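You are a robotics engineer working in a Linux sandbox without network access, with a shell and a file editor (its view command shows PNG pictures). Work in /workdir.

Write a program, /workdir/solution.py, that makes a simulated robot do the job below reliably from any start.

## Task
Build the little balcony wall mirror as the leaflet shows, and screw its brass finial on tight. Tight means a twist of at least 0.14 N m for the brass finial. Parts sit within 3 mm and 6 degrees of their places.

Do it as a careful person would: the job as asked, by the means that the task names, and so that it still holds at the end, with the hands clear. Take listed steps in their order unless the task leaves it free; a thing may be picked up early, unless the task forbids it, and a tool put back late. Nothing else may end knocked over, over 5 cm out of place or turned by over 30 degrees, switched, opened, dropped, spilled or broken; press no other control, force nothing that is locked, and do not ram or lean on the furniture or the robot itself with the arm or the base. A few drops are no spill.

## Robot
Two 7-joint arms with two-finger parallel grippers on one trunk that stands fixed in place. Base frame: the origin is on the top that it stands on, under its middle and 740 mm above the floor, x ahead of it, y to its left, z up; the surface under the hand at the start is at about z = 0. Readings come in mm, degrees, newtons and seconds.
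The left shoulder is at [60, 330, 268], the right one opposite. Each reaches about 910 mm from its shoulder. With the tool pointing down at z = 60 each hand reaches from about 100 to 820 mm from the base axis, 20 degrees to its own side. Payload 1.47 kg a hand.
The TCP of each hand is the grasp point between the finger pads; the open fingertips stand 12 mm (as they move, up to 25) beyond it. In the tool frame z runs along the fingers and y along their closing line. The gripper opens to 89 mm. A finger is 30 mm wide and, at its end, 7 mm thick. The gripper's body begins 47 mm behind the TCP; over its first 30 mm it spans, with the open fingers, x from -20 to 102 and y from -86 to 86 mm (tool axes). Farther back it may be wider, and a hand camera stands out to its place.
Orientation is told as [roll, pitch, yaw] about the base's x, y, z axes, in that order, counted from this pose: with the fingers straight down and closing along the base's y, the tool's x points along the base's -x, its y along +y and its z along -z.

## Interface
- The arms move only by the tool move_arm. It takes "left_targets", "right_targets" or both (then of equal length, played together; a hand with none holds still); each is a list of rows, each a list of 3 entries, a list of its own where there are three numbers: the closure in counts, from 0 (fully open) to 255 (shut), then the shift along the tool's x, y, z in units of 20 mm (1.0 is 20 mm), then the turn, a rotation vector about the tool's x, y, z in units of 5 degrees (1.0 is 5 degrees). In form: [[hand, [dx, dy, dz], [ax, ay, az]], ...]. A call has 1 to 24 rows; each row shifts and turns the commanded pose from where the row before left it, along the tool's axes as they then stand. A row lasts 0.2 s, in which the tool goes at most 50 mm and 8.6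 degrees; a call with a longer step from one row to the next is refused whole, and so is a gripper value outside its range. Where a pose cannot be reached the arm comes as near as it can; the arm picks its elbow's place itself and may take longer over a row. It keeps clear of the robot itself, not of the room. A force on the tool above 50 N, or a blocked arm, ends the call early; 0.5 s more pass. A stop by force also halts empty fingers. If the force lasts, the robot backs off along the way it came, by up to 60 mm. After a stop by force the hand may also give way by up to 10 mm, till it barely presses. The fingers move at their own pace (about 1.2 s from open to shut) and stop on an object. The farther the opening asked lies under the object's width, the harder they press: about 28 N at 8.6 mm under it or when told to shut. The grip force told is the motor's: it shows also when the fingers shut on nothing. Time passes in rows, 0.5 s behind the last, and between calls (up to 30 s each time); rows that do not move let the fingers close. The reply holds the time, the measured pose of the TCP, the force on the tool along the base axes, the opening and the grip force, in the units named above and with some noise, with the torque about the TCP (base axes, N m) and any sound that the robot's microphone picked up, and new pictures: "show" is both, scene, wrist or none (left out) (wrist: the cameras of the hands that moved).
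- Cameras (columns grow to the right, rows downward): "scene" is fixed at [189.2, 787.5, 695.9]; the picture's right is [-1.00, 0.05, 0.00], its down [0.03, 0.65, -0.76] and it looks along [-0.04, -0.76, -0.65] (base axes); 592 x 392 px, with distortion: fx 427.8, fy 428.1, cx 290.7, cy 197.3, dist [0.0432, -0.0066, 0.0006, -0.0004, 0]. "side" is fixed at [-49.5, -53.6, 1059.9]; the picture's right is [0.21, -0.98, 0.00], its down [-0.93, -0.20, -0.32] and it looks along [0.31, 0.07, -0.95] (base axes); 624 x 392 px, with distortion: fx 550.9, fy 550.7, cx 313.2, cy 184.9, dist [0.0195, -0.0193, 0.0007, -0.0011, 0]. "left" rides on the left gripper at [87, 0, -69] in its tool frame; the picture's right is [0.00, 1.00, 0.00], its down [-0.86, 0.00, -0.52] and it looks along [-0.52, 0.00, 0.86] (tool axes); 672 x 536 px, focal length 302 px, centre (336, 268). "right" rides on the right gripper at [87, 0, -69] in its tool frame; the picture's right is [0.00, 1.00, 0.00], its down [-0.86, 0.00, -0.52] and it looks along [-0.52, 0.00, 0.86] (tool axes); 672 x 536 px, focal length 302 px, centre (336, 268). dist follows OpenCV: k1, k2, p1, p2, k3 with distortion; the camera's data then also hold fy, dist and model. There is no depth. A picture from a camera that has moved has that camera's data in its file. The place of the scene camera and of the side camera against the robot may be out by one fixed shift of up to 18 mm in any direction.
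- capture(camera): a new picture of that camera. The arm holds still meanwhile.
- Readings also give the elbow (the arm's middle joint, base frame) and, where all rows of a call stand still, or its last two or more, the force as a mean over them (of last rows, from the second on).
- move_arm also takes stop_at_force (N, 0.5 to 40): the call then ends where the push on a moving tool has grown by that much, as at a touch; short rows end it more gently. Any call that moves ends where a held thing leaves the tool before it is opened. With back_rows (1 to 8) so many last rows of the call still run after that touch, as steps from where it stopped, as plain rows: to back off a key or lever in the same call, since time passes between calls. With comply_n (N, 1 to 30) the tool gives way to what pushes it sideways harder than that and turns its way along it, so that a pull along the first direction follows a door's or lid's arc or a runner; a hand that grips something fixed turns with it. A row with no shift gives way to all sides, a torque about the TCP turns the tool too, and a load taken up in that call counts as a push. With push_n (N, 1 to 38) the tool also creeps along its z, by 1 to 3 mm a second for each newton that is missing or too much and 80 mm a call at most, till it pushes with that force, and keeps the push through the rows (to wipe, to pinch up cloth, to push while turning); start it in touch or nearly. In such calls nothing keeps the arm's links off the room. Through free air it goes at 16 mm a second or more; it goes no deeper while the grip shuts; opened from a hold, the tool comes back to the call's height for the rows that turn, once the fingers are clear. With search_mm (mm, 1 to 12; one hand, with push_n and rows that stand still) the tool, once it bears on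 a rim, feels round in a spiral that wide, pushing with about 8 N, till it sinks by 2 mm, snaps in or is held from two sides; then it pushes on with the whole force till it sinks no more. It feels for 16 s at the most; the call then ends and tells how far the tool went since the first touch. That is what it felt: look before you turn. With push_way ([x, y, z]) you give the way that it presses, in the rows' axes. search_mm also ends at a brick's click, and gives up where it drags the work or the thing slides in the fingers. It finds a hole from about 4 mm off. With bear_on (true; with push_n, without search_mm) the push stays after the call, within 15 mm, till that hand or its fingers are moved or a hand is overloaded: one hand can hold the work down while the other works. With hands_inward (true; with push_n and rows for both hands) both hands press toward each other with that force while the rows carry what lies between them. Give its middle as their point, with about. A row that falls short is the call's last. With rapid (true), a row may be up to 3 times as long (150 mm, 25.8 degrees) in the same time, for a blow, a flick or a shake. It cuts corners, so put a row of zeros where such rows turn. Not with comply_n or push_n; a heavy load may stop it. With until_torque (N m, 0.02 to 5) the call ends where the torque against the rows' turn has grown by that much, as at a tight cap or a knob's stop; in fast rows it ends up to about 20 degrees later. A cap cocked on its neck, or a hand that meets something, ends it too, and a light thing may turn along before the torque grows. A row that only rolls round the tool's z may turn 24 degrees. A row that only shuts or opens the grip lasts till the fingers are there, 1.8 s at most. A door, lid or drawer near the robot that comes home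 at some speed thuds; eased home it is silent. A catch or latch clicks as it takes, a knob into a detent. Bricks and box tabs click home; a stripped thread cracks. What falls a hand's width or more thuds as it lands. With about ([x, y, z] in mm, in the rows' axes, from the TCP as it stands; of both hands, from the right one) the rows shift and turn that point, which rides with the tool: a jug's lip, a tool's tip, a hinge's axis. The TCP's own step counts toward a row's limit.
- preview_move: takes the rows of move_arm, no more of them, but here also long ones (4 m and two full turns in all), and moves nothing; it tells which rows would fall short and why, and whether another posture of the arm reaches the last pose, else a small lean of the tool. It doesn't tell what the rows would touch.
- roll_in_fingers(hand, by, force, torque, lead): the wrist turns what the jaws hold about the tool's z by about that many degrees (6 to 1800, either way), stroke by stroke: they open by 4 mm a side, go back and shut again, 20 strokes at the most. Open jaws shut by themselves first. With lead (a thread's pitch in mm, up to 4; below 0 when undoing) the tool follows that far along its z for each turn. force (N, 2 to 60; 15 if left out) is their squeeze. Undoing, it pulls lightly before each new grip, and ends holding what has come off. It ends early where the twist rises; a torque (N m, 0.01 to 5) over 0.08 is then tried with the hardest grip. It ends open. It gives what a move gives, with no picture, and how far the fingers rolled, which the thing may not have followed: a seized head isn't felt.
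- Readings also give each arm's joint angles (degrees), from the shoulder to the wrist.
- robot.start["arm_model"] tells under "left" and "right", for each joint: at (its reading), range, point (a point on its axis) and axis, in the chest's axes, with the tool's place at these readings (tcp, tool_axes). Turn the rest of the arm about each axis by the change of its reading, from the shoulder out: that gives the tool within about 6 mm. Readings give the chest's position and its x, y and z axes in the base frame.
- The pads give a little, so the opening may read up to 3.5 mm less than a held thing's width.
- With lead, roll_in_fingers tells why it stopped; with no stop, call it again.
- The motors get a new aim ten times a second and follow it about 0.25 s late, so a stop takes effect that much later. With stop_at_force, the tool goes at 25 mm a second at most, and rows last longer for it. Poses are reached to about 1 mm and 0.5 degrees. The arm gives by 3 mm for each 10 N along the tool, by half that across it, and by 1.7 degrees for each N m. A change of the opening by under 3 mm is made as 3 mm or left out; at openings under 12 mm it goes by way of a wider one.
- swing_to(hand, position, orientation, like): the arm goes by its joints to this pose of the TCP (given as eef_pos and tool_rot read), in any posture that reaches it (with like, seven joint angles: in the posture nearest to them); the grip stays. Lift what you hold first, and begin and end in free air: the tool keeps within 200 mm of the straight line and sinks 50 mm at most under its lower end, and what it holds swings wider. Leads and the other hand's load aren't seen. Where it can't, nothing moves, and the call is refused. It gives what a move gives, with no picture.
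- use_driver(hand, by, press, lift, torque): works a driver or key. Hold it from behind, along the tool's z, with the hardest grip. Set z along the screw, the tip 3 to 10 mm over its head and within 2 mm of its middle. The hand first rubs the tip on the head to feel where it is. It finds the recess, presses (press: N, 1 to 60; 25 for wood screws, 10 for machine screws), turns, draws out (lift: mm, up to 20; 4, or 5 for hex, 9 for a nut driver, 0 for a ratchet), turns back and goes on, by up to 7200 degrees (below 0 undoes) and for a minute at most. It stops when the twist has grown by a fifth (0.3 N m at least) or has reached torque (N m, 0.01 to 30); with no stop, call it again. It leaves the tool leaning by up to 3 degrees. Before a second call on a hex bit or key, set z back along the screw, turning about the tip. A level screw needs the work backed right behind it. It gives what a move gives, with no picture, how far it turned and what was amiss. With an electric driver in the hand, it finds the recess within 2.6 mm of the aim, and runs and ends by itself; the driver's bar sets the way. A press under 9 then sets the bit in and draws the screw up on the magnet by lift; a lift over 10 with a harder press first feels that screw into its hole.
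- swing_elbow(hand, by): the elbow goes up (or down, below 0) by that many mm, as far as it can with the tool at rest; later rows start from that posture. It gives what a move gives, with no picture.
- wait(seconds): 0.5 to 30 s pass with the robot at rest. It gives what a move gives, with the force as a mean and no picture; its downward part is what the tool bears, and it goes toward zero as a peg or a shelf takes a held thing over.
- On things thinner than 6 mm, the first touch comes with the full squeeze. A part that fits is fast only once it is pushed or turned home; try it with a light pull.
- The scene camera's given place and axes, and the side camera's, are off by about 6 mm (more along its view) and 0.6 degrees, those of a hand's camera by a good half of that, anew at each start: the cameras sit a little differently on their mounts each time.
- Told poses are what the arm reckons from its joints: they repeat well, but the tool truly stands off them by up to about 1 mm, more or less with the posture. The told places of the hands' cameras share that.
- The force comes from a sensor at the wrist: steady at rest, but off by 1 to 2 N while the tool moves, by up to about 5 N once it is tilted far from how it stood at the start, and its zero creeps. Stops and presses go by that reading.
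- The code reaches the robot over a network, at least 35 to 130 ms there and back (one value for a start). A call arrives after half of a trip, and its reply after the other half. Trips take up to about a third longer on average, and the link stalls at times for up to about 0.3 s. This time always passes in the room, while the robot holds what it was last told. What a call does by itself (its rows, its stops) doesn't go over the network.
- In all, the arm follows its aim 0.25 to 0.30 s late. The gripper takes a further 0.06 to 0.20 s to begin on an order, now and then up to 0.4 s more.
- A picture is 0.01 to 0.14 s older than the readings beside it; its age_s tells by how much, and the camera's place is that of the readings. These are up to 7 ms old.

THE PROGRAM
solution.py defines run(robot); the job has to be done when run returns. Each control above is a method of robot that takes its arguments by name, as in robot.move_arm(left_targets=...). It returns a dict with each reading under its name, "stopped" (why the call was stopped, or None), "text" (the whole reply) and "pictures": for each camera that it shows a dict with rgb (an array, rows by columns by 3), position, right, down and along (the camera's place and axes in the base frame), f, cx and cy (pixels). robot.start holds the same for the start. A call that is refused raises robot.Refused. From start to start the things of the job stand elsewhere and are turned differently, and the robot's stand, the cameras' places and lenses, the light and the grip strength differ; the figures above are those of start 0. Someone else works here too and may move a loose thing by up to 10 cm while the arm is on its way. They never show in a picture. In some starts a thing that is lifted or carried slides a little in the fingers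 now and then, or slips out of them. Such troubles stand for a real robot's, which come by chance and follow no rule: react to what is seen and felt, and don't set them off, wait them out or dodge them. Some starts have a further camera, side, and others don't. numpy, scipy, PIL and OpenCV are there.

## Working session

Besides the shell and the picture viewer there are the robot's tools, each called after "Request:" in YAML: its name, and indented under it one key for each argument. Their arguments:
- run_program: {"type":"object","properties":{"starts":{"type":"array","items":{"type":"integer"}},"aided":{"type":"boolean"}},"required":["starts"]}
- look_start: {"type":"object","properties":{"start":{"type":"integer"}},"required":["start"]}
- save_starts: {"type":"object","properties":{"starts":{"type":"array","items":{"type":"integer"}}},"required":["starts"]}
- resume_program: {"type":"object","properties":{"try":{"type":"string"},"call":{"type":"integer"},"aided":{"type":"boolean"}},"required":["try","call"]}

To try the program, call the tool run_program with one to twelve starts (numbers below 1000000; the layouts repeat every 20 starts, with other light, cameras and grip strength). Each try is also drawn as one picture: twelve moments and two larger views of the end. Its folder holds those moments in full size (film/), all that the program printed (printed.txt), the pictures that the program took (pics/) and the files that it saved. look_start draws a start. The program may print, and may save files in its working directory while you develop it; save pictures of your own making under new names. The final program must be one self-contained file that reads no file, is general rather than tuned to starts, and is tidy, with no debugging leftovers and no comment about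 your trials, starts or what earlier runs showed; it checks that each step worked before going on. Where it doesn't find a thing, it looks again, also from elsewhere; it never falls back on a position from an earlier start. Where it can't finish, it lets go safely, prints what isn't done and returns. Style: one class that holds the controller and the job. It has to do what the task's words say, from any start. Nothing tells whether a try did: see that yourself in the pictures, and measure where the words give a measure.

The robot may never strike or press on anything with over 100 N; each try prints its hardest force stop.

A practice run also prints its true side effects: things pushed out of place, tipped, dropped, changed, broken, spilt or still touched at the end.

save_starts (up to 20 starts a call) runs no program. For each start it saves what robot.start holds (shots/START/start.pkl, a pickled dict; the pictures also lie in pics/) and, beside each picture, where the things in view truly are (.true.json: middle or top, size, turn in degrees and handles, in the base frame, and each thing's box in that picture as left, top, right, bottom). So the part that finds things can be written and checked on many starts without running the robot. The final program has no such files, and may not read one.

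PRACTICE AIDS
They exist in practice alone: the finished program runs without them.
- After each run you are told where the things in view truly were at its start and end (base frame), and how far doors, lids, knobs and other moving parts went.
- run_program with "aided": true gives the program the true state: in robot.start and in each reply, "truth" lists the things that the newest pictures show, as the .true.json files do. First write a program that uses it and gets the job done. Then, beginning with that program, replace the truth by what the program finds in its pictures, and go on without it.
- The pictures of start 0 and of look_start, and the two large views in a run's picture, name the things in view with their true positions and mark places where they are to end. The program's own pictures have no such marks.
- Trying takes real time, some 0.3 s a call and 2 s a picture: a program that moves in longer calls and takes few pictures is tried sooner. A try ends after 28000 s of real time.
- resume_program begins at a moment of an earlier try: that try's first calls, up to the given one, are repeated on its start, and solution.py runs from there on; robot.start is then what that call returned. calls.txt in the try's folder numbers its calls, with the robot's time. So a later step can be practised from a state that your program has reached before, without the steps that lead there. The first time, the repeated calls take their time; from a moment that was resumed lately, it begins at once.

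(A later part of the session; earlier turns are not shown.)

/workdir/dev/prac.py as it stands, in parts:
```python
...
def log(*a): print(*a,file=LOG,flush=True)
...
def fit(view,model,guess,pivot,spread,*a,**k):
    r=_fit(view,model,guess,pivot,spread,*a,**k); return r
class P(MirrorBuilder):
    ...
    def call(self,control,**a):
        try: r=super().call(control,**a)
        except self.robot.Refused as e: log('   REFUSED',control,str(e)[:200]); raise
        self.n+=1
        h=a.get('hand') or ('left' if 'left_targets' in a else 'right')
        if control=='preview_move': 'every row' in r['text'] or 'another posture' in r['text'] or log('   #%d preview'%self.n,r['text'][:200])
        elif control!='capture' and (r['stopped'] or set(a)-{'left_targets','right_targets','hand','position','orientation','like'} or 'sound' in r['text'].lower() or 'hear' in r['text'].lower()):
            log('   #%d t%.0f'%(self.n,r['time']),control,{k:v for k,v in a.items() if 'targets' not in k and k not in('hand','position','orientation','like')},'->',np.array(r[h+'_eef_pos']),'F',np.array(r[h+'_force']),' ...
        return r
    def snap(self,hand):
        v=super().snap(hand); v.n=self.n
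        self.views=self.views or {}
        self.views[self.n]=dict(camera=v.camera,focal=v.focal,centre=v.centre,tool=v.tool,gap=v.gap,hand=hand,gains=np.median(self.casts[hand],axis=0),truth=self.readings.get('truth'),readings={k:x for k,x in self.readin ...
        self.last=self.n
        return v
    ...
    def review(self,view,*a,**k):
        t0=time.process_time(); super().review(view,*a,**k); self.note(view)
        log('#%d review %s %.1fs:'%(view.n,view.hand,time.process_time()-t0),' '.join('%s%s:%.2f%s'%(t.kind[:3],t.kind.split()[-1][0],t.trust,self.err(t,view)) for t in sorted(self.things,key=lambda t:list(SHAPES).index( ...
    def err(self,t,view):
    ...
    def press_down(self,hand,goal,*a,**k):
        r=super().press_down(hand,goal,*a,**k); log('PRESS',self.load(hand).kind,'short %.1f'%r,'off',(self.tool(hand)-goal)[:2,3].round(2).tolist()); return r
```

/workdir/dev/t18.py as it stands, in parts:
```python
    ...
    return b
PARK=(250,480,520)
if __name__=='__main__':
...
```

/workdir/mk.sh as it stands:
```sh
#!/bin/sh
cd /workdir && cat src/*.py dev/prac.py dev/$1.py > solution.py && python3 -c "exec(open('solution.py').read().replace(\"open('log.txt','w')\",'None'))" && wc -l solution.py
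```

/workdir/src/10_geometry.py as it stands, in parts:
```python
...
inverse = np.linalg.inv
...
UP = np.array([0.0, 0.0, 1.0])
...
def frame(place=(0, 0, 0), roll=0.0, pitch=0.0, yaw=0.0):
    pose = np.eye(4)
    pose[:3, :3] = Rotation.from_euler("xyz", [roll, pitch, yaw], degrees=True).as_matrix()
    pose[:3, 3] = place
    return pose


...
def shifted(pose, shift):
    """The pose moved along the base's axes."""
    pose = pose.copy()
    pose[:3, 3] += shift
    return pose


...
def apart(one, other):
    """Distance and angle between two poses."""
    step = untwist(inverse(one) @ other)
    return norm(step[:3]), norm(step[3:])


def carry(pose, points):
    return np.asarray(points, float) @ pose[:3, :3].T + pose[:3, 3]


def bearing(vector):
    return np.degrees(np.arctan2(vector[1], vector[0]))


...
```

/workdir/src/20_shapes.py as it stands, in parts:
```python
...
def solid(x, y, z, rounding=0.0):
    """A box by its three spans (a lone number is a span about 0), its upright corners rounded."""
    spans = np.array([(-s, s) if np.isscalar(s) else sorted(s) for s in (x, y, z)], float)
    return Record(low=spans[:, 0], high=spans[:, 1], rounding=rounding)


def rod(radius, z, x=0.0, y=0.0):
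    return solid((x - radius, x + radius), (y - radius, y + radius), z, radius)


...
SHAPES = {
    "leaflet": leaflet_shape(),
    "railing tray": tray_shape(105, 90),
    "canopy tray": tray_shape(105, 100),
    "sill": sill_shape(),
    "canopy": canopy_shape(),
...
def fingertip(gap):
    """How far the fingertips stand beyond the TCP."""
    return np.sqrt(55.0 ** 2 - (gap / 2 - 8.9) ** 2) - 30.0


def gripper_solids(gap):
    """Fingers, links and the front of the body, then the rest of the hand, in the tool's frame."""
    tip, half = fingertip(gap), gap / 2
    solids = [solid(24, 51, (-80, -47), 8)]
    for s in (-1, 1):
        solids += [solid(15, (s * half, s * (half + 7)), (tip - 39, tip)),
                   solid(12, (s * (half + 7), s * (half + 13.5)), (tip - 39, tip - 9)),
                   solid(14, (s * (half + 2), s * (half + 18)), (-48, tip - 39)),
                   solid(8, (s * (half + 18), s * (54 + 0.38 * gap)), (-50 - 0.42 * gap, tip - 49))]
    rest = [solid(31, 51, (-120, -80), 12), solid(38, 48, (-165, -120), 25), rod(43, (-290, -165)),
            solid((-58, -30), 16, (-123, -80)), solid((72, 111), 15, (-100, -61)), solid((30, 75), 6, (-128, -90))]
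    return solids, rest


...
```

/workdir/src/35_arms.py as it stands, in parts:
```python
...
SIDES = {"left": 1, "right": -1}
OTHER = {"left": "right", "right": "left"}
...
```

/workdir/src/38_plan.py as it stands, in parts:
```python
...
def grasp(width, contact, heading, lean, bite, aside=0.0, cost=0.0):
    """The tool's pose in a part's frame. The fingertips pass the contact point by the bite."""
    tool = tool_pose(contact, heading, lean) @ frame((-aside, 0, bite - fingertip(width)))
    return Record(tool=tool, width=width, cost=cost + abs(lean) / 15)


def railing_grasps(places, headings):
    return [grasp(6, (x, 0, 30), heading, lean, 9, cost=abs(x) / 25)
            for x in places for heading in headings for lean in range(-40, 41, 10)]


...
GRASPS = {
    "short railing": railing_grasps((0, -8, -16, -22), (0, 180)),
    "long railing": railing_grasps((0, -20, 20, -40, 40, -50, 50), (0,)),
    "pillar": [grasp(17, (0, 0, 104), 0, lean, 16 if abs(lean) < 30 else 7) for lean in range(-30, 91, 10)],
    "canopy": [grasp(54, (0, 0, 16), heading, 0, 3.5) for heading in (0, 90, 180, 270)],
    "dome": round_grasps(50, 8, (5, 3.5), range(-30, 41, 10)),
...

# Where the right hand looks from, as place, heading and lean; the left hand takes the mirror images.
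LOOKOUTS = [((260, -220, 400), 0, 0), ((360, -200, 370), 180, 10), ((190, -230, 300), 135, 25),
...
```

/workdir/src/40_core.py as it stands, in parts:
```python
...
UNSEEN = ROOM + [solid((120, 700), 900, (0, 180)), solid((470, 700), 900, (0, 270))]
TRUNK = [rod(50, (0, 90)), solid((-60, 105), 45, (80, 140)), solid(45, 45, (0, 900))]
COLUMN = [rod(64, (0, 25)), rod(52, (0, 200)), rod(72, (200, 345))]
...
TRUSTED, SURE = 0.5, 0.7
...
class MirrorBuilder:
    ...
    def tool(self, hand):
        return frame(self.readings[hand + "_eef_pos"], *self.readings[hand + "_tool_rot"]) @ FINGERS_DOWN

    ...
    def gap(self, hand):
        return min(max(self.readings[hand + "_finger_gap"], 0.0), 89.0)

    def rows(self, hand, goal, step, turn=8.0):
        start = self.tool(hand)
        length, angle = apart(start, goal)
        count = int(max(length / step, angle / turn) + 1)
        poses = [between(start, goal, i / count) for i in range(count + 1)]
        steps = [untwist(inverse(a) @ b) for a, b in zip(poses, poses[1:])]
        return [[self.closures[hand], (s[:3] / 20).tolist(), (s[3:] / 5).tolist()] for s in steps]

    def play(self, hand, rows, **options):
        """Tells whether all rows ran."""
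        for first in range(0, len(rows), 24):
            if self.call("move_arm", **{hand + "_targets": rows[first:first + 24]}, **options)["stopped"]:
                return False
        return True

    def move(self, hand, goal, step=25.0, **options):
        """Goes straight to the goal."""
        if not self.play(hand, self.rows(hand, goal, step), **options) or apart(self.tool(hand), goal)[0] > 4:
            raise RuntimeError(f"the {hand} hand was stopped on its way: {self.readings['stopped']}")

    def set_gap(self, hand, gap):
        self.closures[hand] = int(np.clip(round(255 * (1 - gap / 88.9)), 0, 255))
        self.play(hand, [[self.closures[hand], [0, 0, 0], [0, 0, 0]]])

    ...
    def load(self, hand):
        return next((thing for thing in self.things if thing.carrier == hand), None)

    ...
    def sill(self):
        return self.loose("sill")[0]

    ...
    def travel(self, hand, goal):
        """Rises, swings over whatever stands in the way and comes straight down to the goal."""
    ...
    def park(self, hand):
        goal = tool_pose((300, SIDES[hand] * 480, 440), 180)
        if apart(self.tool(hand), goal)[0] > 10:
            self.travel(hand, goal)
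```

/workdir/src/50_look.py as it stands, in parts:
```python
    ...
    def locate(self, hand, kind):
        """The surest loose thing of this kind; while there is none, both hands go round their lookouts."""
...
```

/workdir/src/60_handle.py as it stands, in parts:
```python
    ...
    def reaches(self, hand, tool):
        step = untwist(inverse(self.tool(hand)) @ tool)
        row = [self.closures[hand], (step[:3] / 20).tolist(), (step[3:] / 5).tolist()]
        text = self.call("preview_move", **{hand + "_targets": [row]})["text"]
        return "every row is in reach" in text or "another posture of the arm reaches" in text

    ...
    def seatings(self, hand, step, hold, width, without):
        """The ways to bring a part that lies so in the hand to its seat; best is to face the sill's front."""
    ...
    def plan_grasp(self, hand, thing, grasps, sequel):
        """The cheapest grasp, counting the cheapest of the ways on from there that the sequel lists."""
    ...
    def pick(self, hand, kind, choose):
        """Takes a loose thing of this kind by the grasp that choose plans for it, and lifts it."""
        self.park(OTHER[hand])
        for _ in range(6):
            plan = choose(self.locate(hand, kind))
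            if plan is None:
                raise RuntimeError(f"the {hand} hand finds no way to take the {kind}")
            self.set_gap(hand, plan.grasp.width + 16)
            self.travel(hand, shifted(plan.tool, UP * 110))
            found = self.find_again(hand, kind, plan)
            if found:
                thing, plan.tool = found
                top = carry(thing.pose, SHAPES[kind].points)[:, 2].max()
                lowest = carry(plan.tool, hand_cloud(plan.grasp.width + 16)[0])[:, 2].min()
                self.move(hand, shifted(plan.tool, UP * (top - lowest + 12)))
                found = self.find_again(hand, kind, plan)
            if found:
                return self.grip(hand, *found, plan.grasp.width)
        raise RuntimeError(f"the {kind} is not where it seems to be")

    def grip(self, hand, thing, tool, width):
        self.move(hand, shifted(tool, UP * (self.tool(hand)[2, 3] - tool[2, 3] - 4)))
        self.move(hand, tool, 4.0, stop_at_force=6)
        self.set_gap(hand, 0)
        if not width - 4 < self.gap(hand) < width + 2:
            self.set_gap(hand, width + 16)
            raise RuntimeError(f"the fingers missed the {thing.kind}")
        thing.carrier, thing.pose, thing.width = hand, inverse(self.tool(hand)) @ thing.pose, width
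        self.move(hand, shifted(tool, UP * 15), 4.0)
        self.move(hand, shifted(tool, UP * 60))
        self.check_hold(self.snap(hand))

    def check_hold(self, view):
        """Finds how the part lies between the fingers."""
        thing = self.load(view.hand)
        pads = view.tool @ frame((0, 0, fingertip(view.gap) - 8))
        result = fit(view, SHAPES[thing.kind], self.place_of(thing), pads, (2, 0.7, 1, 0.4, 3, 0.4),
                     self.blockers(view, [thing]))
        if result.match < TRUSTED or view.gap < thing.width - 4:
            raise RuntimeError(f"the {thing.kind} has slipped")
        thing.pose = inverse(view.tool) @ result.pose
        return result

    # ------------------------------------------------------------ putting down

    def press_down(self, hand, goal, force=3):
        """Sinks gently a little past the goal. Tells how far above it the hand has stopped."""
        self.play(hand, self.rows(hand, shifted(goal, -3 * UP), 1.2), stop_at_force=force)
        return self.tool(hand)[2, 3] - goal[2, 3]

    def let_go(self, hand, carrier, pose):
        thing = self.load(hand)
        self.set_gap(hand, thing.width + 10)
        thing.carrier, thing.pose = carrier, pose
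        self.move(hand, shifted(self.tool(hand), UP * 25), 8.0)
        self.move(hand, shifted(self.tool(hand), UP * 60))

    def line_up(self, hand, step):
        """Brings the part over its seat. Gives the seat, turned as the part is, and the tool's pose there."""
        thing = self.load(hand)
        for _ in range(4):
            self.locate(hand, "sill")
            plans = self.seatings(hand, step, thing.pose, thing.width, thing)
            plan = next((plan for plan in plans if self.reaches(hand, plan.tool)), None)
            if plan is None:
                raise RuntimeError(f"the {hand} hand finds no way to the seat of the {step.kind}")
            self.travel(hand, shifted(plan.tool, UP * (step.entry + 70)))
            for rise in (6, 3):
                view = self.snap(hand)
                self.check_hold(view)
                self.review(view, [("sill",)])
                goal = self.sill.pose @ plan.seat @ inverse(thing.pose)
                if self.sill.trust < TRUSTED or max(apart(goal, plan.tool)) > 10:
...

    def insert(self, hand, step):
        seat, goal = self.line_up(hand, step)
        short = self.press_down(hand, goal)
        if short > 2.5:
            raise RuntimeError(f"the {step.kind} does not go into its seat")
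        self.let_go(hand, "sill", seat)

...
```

View /workdir/pics/leaf1.png

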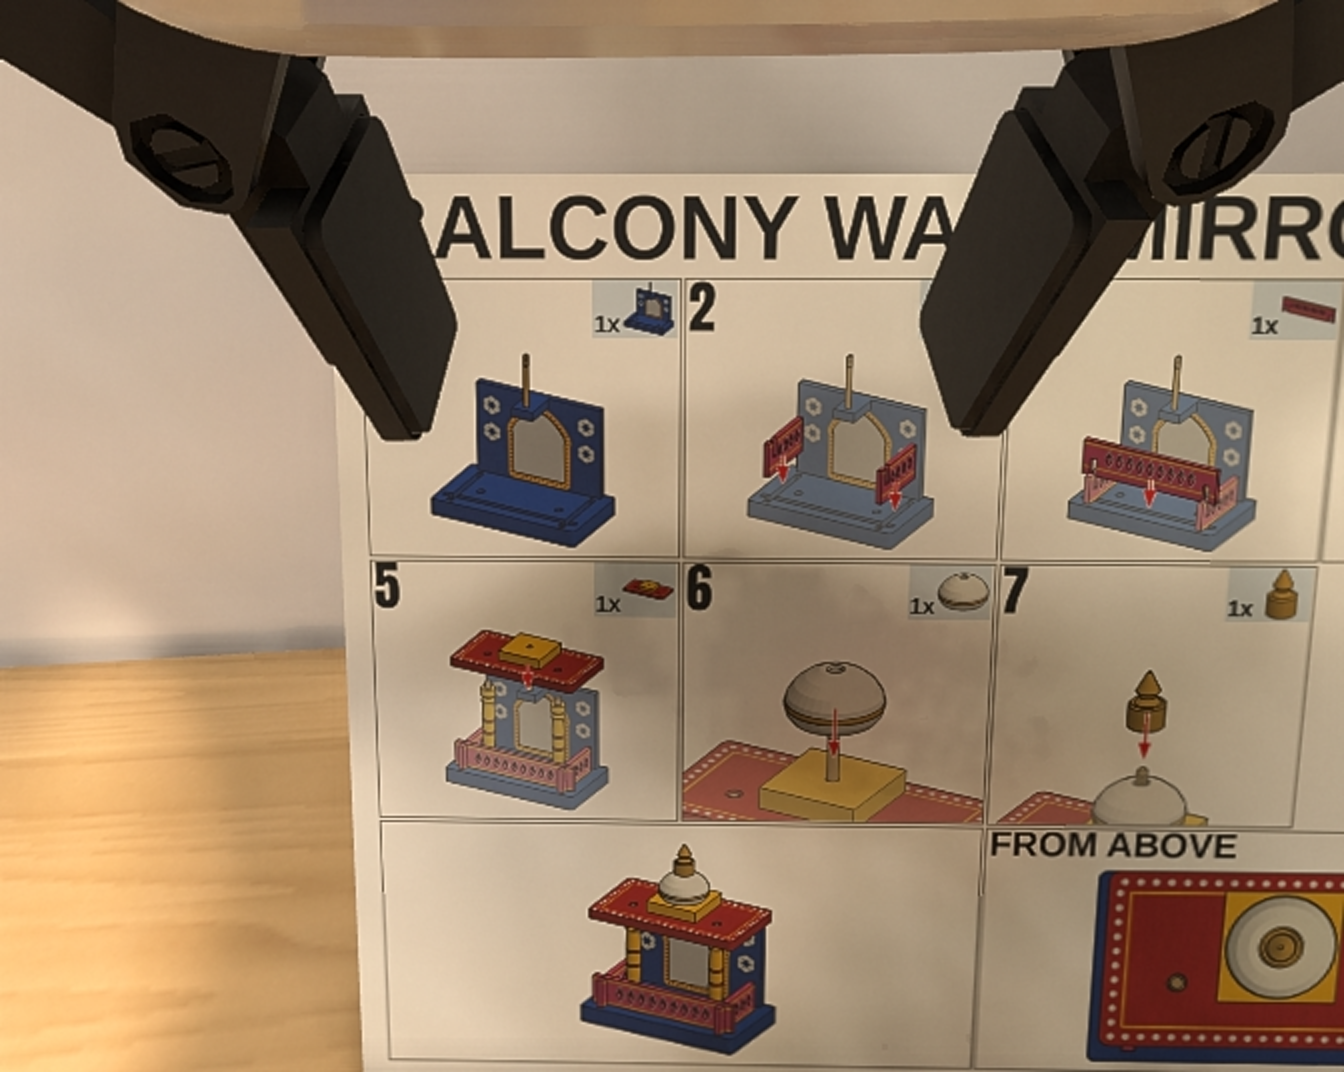

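```bash
cd /workdir; cat runs/011_start5/log.txt | tail -40; python3 - <<'E'
import json,glob
for t in json.load(open(glob.glob('/workdir/shots/0/pics/*scene*.true.json')[0]))['things']: print({k:v for k,v in t.items() if k!='box'})
E
```

```text
#31 review left 0.2s: leal:0.99 rait:0.89 cant:1.00 sils:0.80 canc:0.86 lonr:0.81 shor:0.93 shor:0.92 pilp:0.86 pilp:0.75 domd:0.98(e4,0) finf:0.75
#33 review left 0.3s: leal:0.99 rait:0.99(e3,-0) cant:0.99(e4,-0) sils:0.88 canc:0.86 lonr:0.81 shor:0.94 shor:0.92 pilp:0.86 pilp:0.75 domd:0.98 finf:0.75
calibrated left [0.07, 0.24, 1.81, 0.57, -0.32, 0.02] sill [268.4  94.2   0.5] y-175.0 t0.0
leaflet [ 499.  -217.4    1.4] y-96.3 t58.0 0.99 0.0
sill [268.4  94.2   0.5] y-175.0 t0.0 0.88 0.0
dome [ 117.3 -195.8   -0.7] y-5.0 t0.1 0.98 0.0
finial [ 248.  -307.     4.6] y-9.0 t0.0 0.75 0.0
canopy [ 355.1 -249.3    7.2] y-90.0 t0.1 0.86 0.82
railing tray [279.3 318.8  -1.3] y94.7 t0.0 0.99 0.0
canopy tray [ 310.  -246.7   -1.3] y89.9 t0.2 0.99 0.0
long railing [334.5 322.8   5.5] y94.5 t0.6 0.81 0.0
short railing [270.6 366.4   5.2] y-85.7 t0.1 0.94 0.07
short railing [278.2 270.9   5.3] y-85.6 t0.1 0.92 0.18
pillar [218.4 355.1   6.4] y-0.0 t0.0 0.86 0.0
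pillar [224.8 275.4   6.6] y-4.0 t0.2 0.75 0.0
==== STEP short railing
plan left short railing [270.6 366.4   5.2] y-85.7 t0.1 2.7s 47 previews cost 7.9 tool [269.  387.7  50. ] hd -86 lean -20 local [-21.4   0.   44.7]
#83 review left 0.2s: leal:0.99 rait:0.89 cant:0.99 sils:0.89 canc:0.86 lonr:0.73(e4,-1) shor:0.97 shor:0.97 pilp:0.79 pilp:0.75(e3,0) domd:0.98 finf:0.75
#85 review left 0.2s: leal:0.99 rait:1.00(e3,-0) cant:0.99 sils:0.97 canc:0.86 lonr:0.71(e4,-0) shor:0.95 shor:1.00 pilp:0.78(e3,0) pilp:0.75(e3,0) domd:0.98 finf:0.75
   #87 t89 move_arm {'stop_at_force': 6} -> [269.7 386.   50.6] F [-0.1  0.1 -0.3] gap 21.6 | None | left joints allow a turn about the tool's z of: [280.0, -140.0]
#91 hold short railing m0.90 s0.42 [0.07, 0.98, -0.29, -0.05, 0.2, 0.06] gap 5.9
#96 hold short railing m0.86 s0.34 [0.51, -0.19, 0.19, 0.31, 0.11, 0.2] gap 5.9
#96 sill True 0.96 [-0.32, -0.93, -0.23, -0.03, 0.02, 0.5] z0.15
#96 review left 0.0s: leal:0.99 rait:1.00(e3,1) cant:0.99(e4,-0) sils:0.96 canc:0.86 lonr:0.71(e4,1) shor:0.99 pilp:0.78(e3,0) pilp:0.75(e3,0) domd:0.98 finf:0.75
#98 hold short railing m0.84 s0.33 [0.26, -0.19, -0.97, -0.04, -0.11, -0.01] gap 5.9
#98 sill True 0.98 [0.26, 0.01, 0.49, -0.02, 0.04, 0.06] z0.64
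#98 review left 0.0s: leal:0.99 rait:1.00(e3,1) cant:0.99(e4,-0) sils:0.98 canc:0.86 lonr:0.71(e4,1) shor:0.99 pilp:0.78(e3,0) pilp:0.75(e3,0) domd:0.98 finf:0.75
   #100 t102 move_arm {'stop_at_force': 3} -> [331.  135.2  63.2] F [-0.4  0.2  0.3] gap 5.9 | stopped in row 5 (left hand): the force on the tool changed by as much as was asked; the commanded pose now lies on the row's line, as far along as the tool got | left joints allow a turn about the tool's z of: [340.0, -90.0] stopped in row 5 (left hand): the force on the tool changed by as much as was asked; the commanded pose now lies on the row's line, as far along as the tool got
PRESS short railing short 9.4 off [0.12, -0.19]
Traceback (most recent call last):
  File "solution.py", line 1272, in run
    log('==== STEP',s.kind); b.add(s)
                             ~~~~~^^^
  File "solution.py", line 1204, in add
    self.insert(hand, step)
    ~~~~~~~~~~~^^^^^^^^^^^^
  File "solution.py", line 1196, in insert
    raise RuntimeError(f"the {step.kind} does not go into its seat")
RuntimeError: the short railing does not go into its seat

{'name': 'mirror wall sill', 'centre': [303.0, 4.0, 88.0], 'size': [170.0, 94.0, 176.0], 'yaw': 111.0, 'tilt': 0, 'foot_top_z': [0.0, 176.0]}
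{'name': 'short railing', 'centre': [266.0, 381.0, 24.0], 'size': [72.0, 6.0, 38.0], 'yaw': -91.0, 'tilt': 0, 'foot_top_z': [5.0, 43.0]}
{'name': 'short railing', 'centre': [264.0, 285.0, 24.0], 'size': [72.0, 6.0, 38.0], 'yaw': -91.0, 'tilt': 0, 'foot_top_z': [5.0, 43.0]}
{'name': 'long railing', 'centre': [325.0, 332.0, 24.0], 'size': [156.0, 6.0, 38.0], 'yaw': -91.0, 'tilt': 0, 'foot_top_z': [5.0, 43.0]}
{'name': 'turned pillar', 'centre': [213.0, 375.0, 66.0], 'size': [17.0, 17.0, 118.0], 'yaw': -91.0, 'tilt': 0, 'foot_top_z': [7.0, 125.0]}
{'name': 'turned pillar', 'centre': [211.0, 295.0, 66.0], 'size': [17.0, 17.0, 118.0], 'yaw': -91.0, 'tilt': 0, 'foot_top_z': [7.0, 125.0]}
{'name': 'red canopy', 'centre': [356.0, -262.0, 16.0], 'size': [160.0, 86.0, 22.0], 'yaw': -91.0, 'tilt': 0, 'foot_top_z': [5.0, 27.0]}
{'name': 'white dome', 'centre': [247.0, -237.0, 19.0], 'size': [51.0, 51.0, 28.0], 'yaw': 76.0, 'tilt': 0, 'foot_top_z': [5.0, 33.0]}
{'name': 'brass finial', 'centre': [101.0, -181.0, 10.0], 'size': [21.0, 21.0, 32.0], 'yaw': -151.0, 'tilt': 90, 'foot_top_z': [0.0, 21.0]}
{'name': 'balcony mirror leaflet', 'centre': [589.0, -231.0, 133.0], 'size': [420.0, 193.0, 265.0], 'yaw': -95.0, 'tilt': 0, 'foot_top_z': [0.0, 265.0]}
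{'name': 'canopy tray', 'centre': [317.0, -262.0, 7.0], 'size': [210.0, 200.0, 13.0], 'yaw': -91.0, 'tilt': 0, 'foot_top_z': [0.0, 13.0]}
{'name': 'railing tray', 'centre': [270.0, 333.0, 8.0], 'size': [210.0, 180.0, 16.0], 'yaw': -91.0, 'tilt': 0, 'foot_top_z': [0.0, 16.0]}
```

```bash
cd /workdir; python3 - <<'E'
import re
def sub(path,old,new):
    s=open(path).read(); assert s.count(old)==1,(path,old,s.count(old)); open(path,'w').write(s.replace(old,new))
sub('src/20_shapes.py','solids = [solid(24, 51, (-80, -47), 8)]','solids = [solid(20.5, 49.5, (-78, -47), 10)]')
sub('src/20_shapes.py','rest = [solid(31, 51, (-120, -80), 12),','rest = [solid(26, 50, (-120, -78), 12),')
sub('src/20_shapes.py','solid((-58, -30), 16, (-123, -80))','solid((-55, -25), 16, (-123, -80))')
sub('src/40_core.py','TRUNK = [rod(50, (0, 90)), solid((-60, 105), 45, (80, 140)), solid(45, 45, (0, 900))]','TRUNK = [rod(50, (0, 75)), solid((-68, 78), 33, (75, 120)), solid((-60, 25), 25, (0, 900))]')
sub('src/40_core.py','(300, SIDES[hand] * 480, 440)','(250, SIDES[hand] * 480, 500)')
sub('src/38_plan.py','railing_grasps((0, -8, -16, -22), (0, 180))','railing_grasps((0, -10, -16, -19, -22, -25), (0, 180))')
sub('src/38_plan.py','for lean in range(-40, 41, 10)]','for lean in (0, -10, 10, -15, 15, -20, 20, -25, 25, -35, 35)]')
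E
cat > dev/ed.py <<'E'
def sub(path,old,new):
    path='/workdir/src/'+[f for f in __import__('os').listdir('/workdir/src') if f.startswith(path)][0] if path[0].isdigit() else path
    s=open(path).read(); assert s.count(old)==1,(path,old,s.count(old)); open(path,'w').write(s.replace(old,new))
E
sed -i 's/PARK=(250,480,520)/PARK=(250,480,500)/' dev/t18.py
(python3 dev/t18.py 0,1,2,3,4,5,6,7,8,9 > /tmp/a.txt &  python3 dev/t18.py 10,11,12,13,14,15,16,17,18,19 > /tmp/b.txt; wait); cat /tmp/a.txt /tmp/b.txt
```

```text
0 l6/-10        |l8/-20 r--    |l8/0 r6/0     |l6/-10        |l6/-10        |r4/0          |r4/0           40s
1 l5/-10        |l7/-15        |l7/20 r7/25   |l5/-10        |l5/-10        |r3/0          |r9/-20 l8/-20  46s
2 l6/-10        |l7/-15 r--    |l8/-20 r6/0   |l6/-10        |l7/-30        |r4/0          |r8/-20 l4/-10  51s
3 l6/-10        |l8/-15 r7/-15 |l7/-20 r7/-10 |l4/0          |l4/0          |r4/0          |r8/-20 l6/-20  59s
4 l7/0 r--      |l10/15 r9/15  |l7/-20 r7/0   |l5/0          |l4/0          |r4/0          |r9/-30 l6/-20  63s
5 l7/-10 r--    |l12/-25 r--   |l8/-20 r6/0   |l6/-10        |l7/10         |r4/0          |r8/20 l3/0     72s
6 l7/-10        |l9/-15 r--    |l8/20 r7/15   |l5/0          |l6/10         |r3/0          |r4/0           44s
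7 l6/-10        |l8/-15 r--    |l7/0 r6/0     |l4/0          |l5/-10        |r3/0          |r6/10          49s
8 l-- r5/0      |l-- r10/15    |l8/-20 r6/0   |l8/-30 r5/-30 |l6/-10        |r4/0          |r6/10          45s
9 l5/-10        |l7/-20 r--    |l7/20 r8/-20  |l4/0          |l4/0          |r3/0          |r-- l--        54s
10 l6/-10        |l8/-15 r--    |l7/-20 r6/0   |l5/-10        |l5/0          |r4/0          |r4/0           41s
11 l7/-10        |l10/-15 r--   |l8/-20 r6/0   |l5/10         |l6/10         |r3/0          |r6/10          51s
12 l6/-25        |l7/-15 r--    |l8/-25 r7/10  |l6/-30        |l6/-10        |r3/0          |r8/20 l4/0     67s
13 l6/-10        |l7/-15 r--    |l8/-20 r7/-10 |l6/-10        |l6/-10        |r3/0          |r4/0           47s
14 l6/-10        |l-- r--       |l7/-20 r8/-35 |l5/0          |l6/0          |r3/0          |r6/-10         50s
15 l8/10 r--     |l-- r6/-15    |l8/20 r6/0    |l6/-10        |l5/10         |r4/0          |r9/-30 l8/-30  57s
16 l6/0          |l7/-15        |l6/0          |l4/0          |l3/0          |r5/0          |r9/-20 l--     55s
17 l6/-10        |l7/-15 r6/-15 |l7/0 r6/0     |l4/0          |l4/0          |r4/0          |r9/-20 l3/0    46s
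18 l5/-10        |l7/-15 r6/-15 |l7/20 r6/0    |l4/0          |l5/10         |r4/0          |r6/10          42s
19 l5/-10        |l7/-15 r13/-10 |l7/0 r6/0     |l4/0          |l4/0          |r4/0          |r6/-10         41s
```

```bash
cd /workdir; python3 - <<'E'
exec(open('dev/ed.py').read())
s=open('src/60_handle.py').read()
i=s.index('    def check_hold(self, view):')
s=s[:i]+'''    def check_hold(self, view):
        """Finds how the part lies between the fingers: as it was taken, unless it has plainly slid."""
        thing = self.load(view.hand)
        pads, blockers = view.tool @ frame((0, 0, fingertip(view.gap) - 8)), self.blockers(view, [thing])
        result, slid = (fit(view, SHAPES[thing.kind], view.tool @ thing.taken, pads, spread, blockers)
                        for spread in ((0.4, 0.7, 0.3, 0.4, 0.5, 0.4), (4, 0.7, 4, 0.4, 5, 0.4)))
        if slid.match > result.match + 0.1:
            result, thing.taken = slid, inverse(view.tool) @ slid.pose
        if result.match < TRUSTED or view.gap < thing.width - 4:
            raise RuntimeError(f"the {thing.kind} has slipped")
        thing.pose = inverse(view.tool) @ result.pose
        return result

    # ------------------------------------------------------------ putting down

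    def press_down(self, hand, goal, force=3):
        """Sinks gently to the goal. Tells how far above it the hand has stopped."""
        self.play(hand, self.rows(hand, goal, 1.5, 1.0), stop_at_force=force)
        return self.tool(hand)[2, 3] - goal[2, 3]

    def feel_in(self, hand, goal, slack):
        """Sinks to within the slack of the goal; wherever the part meets a rim, it is lifted and tried beside."""
        thing, best, hops = self.load(hand), np.inf, iter(())
        while True:
            short = self.press_down(hand, goal)
            if short < slack:
                return
            if short < best - 1.5:
                best, middle, hops = short, goal, iter(HOPS)
            hop = next(hops, None)
            if hop is None or self.gap(hand) < thing.width - 4:
                raise RuntimeError(f"the {thing.kind} does not go into its seat")
            goal = shifted(middle, carry(frame(yaw=bearing(middle[:3, 1]) - 90), hop))
            self.move(hand, shifted(self.tool(hand), 2 * UP))
            self.move(hand, shifted(goal, (best + 2) * UP))

    def let_go(self, hand, carrier, pose):
        thing = self.load(hand)
        self.set_gap(hand, thing.width + 10)
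        thing.carrier, thing.pose = carrier, pose
        self.move(hand, shifted(self.tool(hand), UP * 25), 8.0)
        self.move(hand, shifted(self.tool(hand), UP * 60))

    def line_up(self, hand, step):
        """Brings the part over its seat. Gives the seat, turned as the part is."""
        thing = self.load(hand)
        for _ in range(4):
            self.locate(hand, "sill")
            plans = self.seatings(hand, step, thing.pose, thing.width, thing)
            plan = next((plan for plan in plans if self.reaches(hand, plan.tool)), None)
            if plan is None:
                raise RuntimeError(f"the {hand} hand finds no way to the seat of the {step.kind}")
            self.travel(hand, shifted(plan.tool, UP * (step.entry + 70)))
            for rise in (7, 4):
                view = self.snap(hand)
                self.check_hold(view)
                self.review(view, [("sill",)])
                goal = self.sill.pose @ plan.seat @ inverse(thing.pose)
                if self.sill.trust < TRUSTED or max(apart(goal, plan.tool)) > 10:
                    break
                self.move(hand, shifted(goal, UP * (step.entry + rise)), 15.0)
            else:
                return plan.seat
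        raise RuntimeError("the sill is not where it seems to be")

    def dip_corner(self, hand, step, level):
        """Dips a railing's corner into the slot and slides it to the slot's end. Gives the level pose from there."""
        hold = self.load(hand).pose
        corner = frame((SHAPES[step.kind].hull[:, 0].min(), 0, 0))
        tilt = inverse(hold) @ level.__class__(0) if False else None

    def insert(self, hand, step):
        seat = self.line_up(hand, step)
        hold = self.load(hand).pose
        goal = self.sill.pose @ seat @ inverse(hold)
        if step.kind in WEDGES:
            slope, back = WEDGES[step.kind]
            corner = hold @ frame((SHAPES[step.kind].hull[:, 0].min(), 0, 0))
            tilt = corner @ frame(pitch=-slope) @ inverse(corner)
            along = (goal @ hold)[:3, 0]
            dipped = shifted(goal @ tilt, back * along + 5 * UP)
            self.move(hand, shifted(dipped, UP * (step.entry - 1)))
            self.feel_in(hand, dipped, 1.5)
            slid = shifted(self.tool(hand), -(back + 1) * along)
            self.play(hand, self.rows(hand, slid, 1.5), stop_at_force=2.5)
            goal = shifted(goal, (1, 1, 0) * (self.tool(hand) @ inverse(tilt) - goal)[:3, 3])
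        self.feel_in(hand, shifted(goal, -3 * UP), 5.5)
        self.let_go(hand, "sill", seat)

    def add(self, step):
        def choose(hand, thing):
            return self.plan_grasp(hand, thing, GRASPS[step.kind],
                                   lambda choice: self.seatings(hand, step, inverse(choice.tool), choice.width, thing))

        self.insert(self.pick(step.hand, step.kind, choose), step)
'''
a=s.index('    def dip_corner'); b=s.index('    def insert(')
s=s[:a]+s[b:]
open('src/60_handle.py','w').write(s)
sub('60','''        self.park(OTHER[hand])
        for _ in range(6):
            plan = choose(self.locate(hand, kind))
            if plan is None:
                raise RuntimeError(f"the {hand} hand finds no way to take the {kind}")
''','''        for _ in range(6):
            for hand in (hand, OTHER[hand]):
                thing = self.locate(hand, kind)
                self.park(OTHER[hand])
                plan = choose(hand, thing)
                if plan:
                    break
            else:
                raise RuntimeError(f"there is no way to take the {kind}")
''')
sub('60','''                return self.grip(hand, *found, plan.grasp.width)
''','''                self.grip(hand, *found, plan.grasp.width)
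                return hand
''')
sub('60','''        thing.carrier, thing.pose, thing.width = hand, inverse(self.tool(hand)) @ thing.pose, width
''','''        thing.carrier, thing.width = hand, width
        thing.pose = thing.taken = inverse(self.tool(hand)) @ thing.pose
''')
sub('38','''# Where the right hand looks from''','''# A railing enters corner first: its slope, and how far short of the slot's end that corner is aimed.
WEDGES = {"short railing": (3.5, 1.5), "long railing": (1.6, 0.7)}

# Where to try beside a rim, nearest first. The camera judges best across its view, so most hops go along it.
HOPS = sorted(((0.45 * i + 0.225 * (j % 2), 0.4 * j, 0) for i in range(-5, 6) for j in range(-3, 4)),
              key=lambda hop: np.hypot(hop[0], 1.6 * hop[1]))[1:50]

# Where the right hand looks from''')
sub('dev/prac.py',"'off',(self.tool(hand)-goal)[:2,3].round(2).tolist()); return r","'at',self.tool(hand)[:3,3].round(2).tolist(),'F',self.readings[hand+'_force'],'T',self.readings[hand+'_torque'],'#%d'%self.n); return r")
sub('dev/prac.py',"elif control!='capture' and (r['stopped'] or set(a)-{'left_targets','right_targets','hand','position','orientation','like'}","elif control!='capture' and ((r['stopped'] and 'as much as was asked' not in r['stopped']) or set(a)-{'left_targets','right_targets','hand','position','orientation','like','stop_at_force'}")
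sub('dev/prac.py',"""        log('#%d review %s %.1fs:'""","""        if not (a or k): log('#%d review %s %.1fs:'""")
sub('dev/prac.py',"if not l.startswith(('left_','right_','time','chest')))","if not l.startswith(('left_','right_','time','chest','left joints','right joints','stopped')))")
E
./mk.sh run_a
```

```text
1332 solution.py
```

Request:
run_program:
  starts: [5,0]
  aided: true

```text
start 5: the program ran to its end; ended at 165 s after 97 calls; force stops 0; side effects: jh side2 is still touched; picture: runs/014_start5/film.png
truly, at the start (base frame, mm): mirror wall sill middle [267.0, 106.0, 88.0], turned -175.0 degrees; short railing middle [270.0, 367.0, 24.0], turned -85.0 degrees; short railing middle [278.0, 271.0, 24.0], turned -85.0 degrees; long railing middle [334.0, 324.0, 24.0], turned -85.0 degrees; turned pillar middle [218.0, 355.0, 66.0], turned -85.0 degrees; turned pillar middle [224.0, 275.0, 66.0], turned -85.0 degrees; red canopy middle [349.0, -250.0, 16.0], turned -90.0 degrees; white dome middle [117.0, -194.0, 14.0], turned -102.0 degrees; brass finial middle [248.0, -305.0, 21.0], turned -90.0 degrees; railing tray middle [279.0, 320.0, 8.0], turned -85.0 degrees; balcony mirror leaflet middle [592.0, -225.0, 133.0], turned -96.0 degrees; canopy tray middle [310.0, -250.0, 7.0], turned -90.0 degrees
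truly, at the end (base frame, mm): mirror wall sill middle [268.0, 106.0, 88.0], turned -175.0 degrees; short railing middle [333.0, 117.0, 30.0], turned -85.0 degrees; short railing middle [279.0, 271.0, 85.0], turned -85.0 degrees; long railing middle [334.0, 324.0, 24.0], turned -85.0 degrees; turned pillar middle [218.0, 355.0, 66.0], turned -85.0 degrees; turned pillar middle [225.0, 275.0, 66.0], turned -85.0 degrees; red canopy middle [349.0, -250.0, 16.0], turned -90.0 degrees; white dome middle [117.0, -194.0, 14.0], turned -102.0 degrees; brass finial middle [248.0, -305.0, 21.0], turned -90.0 degrees; railing tray middle [280.0, 320.0, 8.0], turned -85.0 degrees
^^^^^^^^^^^^^^^^^^^^^^^^^^^^^^^^^^^^^^^^^^^^^^^^^^
  File "solution.py", line 900, in travel
    raise RuntimeError(f"the {hand} hand finds no free way")
RuntimeError: the left hand finds no free way

start 0: the program ran to its end; ended at 177 s after 103 calls; force stops 0; side effects: jh front is still touched; picture: runs/014_start0/film.png
truly, at the start (base frame, mm): mirror wall sill middle [303.0, 4.0, 88.0], turned 111.0 degrees; short railing middle [266.0, 381.0, 24.0], turned -91.0 degrees; short railing middle [264.0, 285.0, 24.0], turned -91.0 degrees; long railing middle [325.0, 332.0, 24.0], turned -91.0 degrees; turned pillar middle [213.0, 375.0, 66.0], turned -91.0 degrees; turned pillar middle [211.0, 295.0, 66.0], turned -91.0 degrees; red canopy middle [356.0, -262.0, 16.0], turned -91.0 degrees; white dome middle [247.0, -237.0, 19.0], turned 76.0 degrees; brass finial middle [101.0, -181.0, 10.0], turned -151.0 degrees; balcony mirror leaflet middle [589.0, -231.0, 133.0], turned -95.0 degrees; canopy tray middle [317.0, -262.0, 7.0], turned -91.0 degrees;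 railing tray middle [270.0, 333.0, 8.0], turned -91.0 degrees
truly, at the end (base frame, mm): mirror wall sill middle [305.0, 6.0, 88.0], turned 111.0 degrees; short railing middle [286.0, 69.0, 30.0], turned -159.0 degrees; short railing middle [335.0, -54.0, 30.0], turned -159.0 degrees; long railing middle [326.0, 332.0, 83.0], turned -91.0 degrees; turned pillar middle [215.0, 374.0, 66.0], turned -91.0 degrees; turned pillar middle [212.0, 295.0, 66.0], turned -92.0 degrees; red canopy middle [356.0, -262.0, 16.0], turned -91.0 degrees; white dome middle [247.0, -237.0, 19.0], turned 76.0 degrees; brass finial middle [101.0, -181.0, 10.0], turned -151.0 degrees; railing tray middle [272.0, 333.0, 8.0], turned -91.0 degrees
le "solution.py", line 1225, in line_up
    raise RuntimeError(f"the {hand} hand finds no way to the seat of the {step.kind}")
RuntimeError: the left hand finds no way to the seat of the long railing
```

```bash
cd /workdir; for s in 5 0; do sed -n '/==== STEP/,$p' runs/014_start$s/log.txt | grep -v review | cut -c1-230 | head -60; done
```

```text
==== STEP short railing
#45 hold short railing m0.80 s0.30 [-0.34, 0.58, -0.33, 0.01, -0.32, 0.05] gap 5.9
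#50 hold short railing m0.89 s0.33 [0.81, 0.54, -1.55, -0.02, 0.47, 0.06] gap 5.9
#50 sill True 0.98 [0.27, -0.54, 0.25, 0.08, 0.03, 0.06] z0.49
#52 hold short railing m0.93 s0.33 [0.05, -0.25, -0.08, 0.01, -0.05, -0.03] gap 5.9
#52 sill True 0.98 [0.37, -0.36, 0.35, 0.02, 0.05, 0.1] z0.84
PRESS short railing short -0.1 at [330.4, 137.9, 59.9] F [-0.6, 0.4, 0.0] T [-0.08, -0.02, -0.02] #55
PRESS short railing short 5.9 at [330.7, 139.2, 57.0] F [-0.2, 0.3, 0.3] T [-0.07, 0.0, -0.01] #57
PRESS short railing short 5.5 at [330.7, 137.3, 56.6] F [-0.1, 0.5, 0.2] T [-0.03, 0.0, -0.02] #60
PRESS short railing short 5.9 at [331.0, 137.1, 57.0] F [-0.4, 0.3, 0.3] T [-0.04, -0.03, -0.02] #63
PRESS short railing short 5.5 at [330.2, 137.1, 56.6] F [0.2, 0.0, 0.5] T [-0.03, 0.0, -0.01] #66
PRESS short railing short 5.7 at [331.4, 138.0, 56.8] F [-0.2, 0.4, 0.5] T [-0.03, 0.0, 0.0] #69
PRESS short railing short 5.7 at [331.2, 136.5, 56.8] F [0.0, 0.5, 0.0] T [-0.07, 0.03, -0.01] #72
PRESS short railing short 5.5 at [331.2, 137.2, 56.6] F [-0.3, 0.4, 0.3] T [-0.05, 0.06, -0.06] #75
PRESS short railing short 5.7 at [331.3, 138.1, 56.8] F [0.3, 0.1, 0.5] T [-0.03, 0.03, -0.02] #78
PRESS short railing short 5.4 at [331.6, 136.1, 56.5] F [0.3, 0.2, -0.1] T [-0.03, 0.03, -0.03] #81
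==== STEP short railing
#96 hold short railing m0.82 s0.34 [0.01, 0.95, -0.11, 0.1, -0.31, 0.11] gap 5.9
Traceback (most recent call last):
  File "solution.py", line 1329, in run
    log('==== STEP',s.kind); b.add(s)
                             ~~~~~^^^
  File "solution.py", line 1262, in add
    self.insert(self.pick(step.hand, step.kind, choose), step)
    ~~~~~~~~~~~^^^^^^^^^^^^^^^^^^^^^^^^^^^^^^^^^^^^^^^^^^^^^^^
  File "solution.py", line 1240, in insert
    seat = self.line_up(hand, step)
  File "solution.py", line 1226, in line_up
    self.travel(hand, shifted(plan.tool, UP * (step.entry + 70)))
    ~~~~~~~~~~~^^^^^^^^^^^^^^^^^^^^^^^^^^^^^^^^^^^^^^^^^^^^^^^^^^
  File "solution.py", line 900, in travel
    raise RuntimeError(f"the {hand} hand finds no free way")
RuntimeError: the left hand finds no free way

==== STEP short railing
#46 hold short railing m0.84 s0.60 [-0.34, 1.72, -0.3, 0.28, -0.31, 0.24] gap 6.1
#51 hold short railing m0.79 s0.48 [-0.38, -0.58, -0.34, 0.24, -0.5, -0.1] gap 6.1
#51 sill True 0.96 [1.42, 0.12, 0.11, 0.02, -0.07, 0.35] z0.46
#53 hold short railing m0.94 s0.40 [-0.5, -0.17, -0.55, -0.03, -0.44, -0.1] gap 6.1
#53 sill True 0.98 [-0.05, 0.35, -0.23, 0.03, -0.01, 0.02] z0.23
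PRESS short railing short 3.5 at [359.1, -45.4, 62.2] F [-0.1, 0.1, 0.2] T [0.01, -0.02, 0.01] #56
PRESS short railing short -0.1 at [359.4, -44.2, 58.6] F [0.1, -0.2, -0.2] T [0.0, 0.03, -0.01] #59
PRESS short railing short 4.8 at [361.1, -43.8, 55.1] F [-0.4, -0.5, 0.8] T [0.04, -0.03, -0.01] #61
==== STEP short railing
#76 hold short railing m0.87 s0.64 [0.11, 1.23, 0.03, 0.41, -0.15, 0.41] gap 6.1
#81 hold short railing m0.78 s0.48 [0.26, -0.62, -0.04, 0.09, -0.17, 0.09] gap 6.1
#81 sill True 0.99 [1.61, -0.69, -0.07, -0.04, -0.26, 0.18] z0.58
#83 hold short railing m0.89 s0.34 [0.19, -0.18, -0.2, 0.13, -0.19, -0.27] gap 6.1
#83 sill True 0.99 [-0.07, 0.11, -0.19, -0.02, 0.01, 0.06] z0.39
PRESS short railing short 0.7 at [306.7, 77.0, 61.3] F [0.0, -0.4, -0.1] T [-0.01, 0.0, 0.02] #86
PRESS short railing short 5.2 at [307.6, 77.6, 57.0] F [-0.5, 0.0, 0.5] T [-0.01, -0.02, 0.01] #88
==== STEP long railing
#103 hold long railing m0.95 s0.56 [-0.21, -0.15, -0.45, -0.01, 0.29, 0.01] gap 6.1
Traceback (most recent call last):
  File "solution.py", line 1329, in run
    log('==== STEP',s.kind); b.add(s)
                             ~~~~~^^^
  File "solution.py", line 1262, in add
    self.insert(self.pick(step.hand, step.kind, choose), step)
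    ~~~~~~~~~~~^^^^^^^^^^^^^^^^^^^^^^^^^^^^^^^^^^^^^^^^^^^^^^^
  File "solution.py", line 1240, in insert
    seat = self.line_up(hand, step)
  File "solution.py", line 1225, in line_up
    raise RuntimeError(f"the {hand} hand finds no way to the seat of the {step.kind}")
RuntimeError: the left hand finds no way to the seat of the long railing
```

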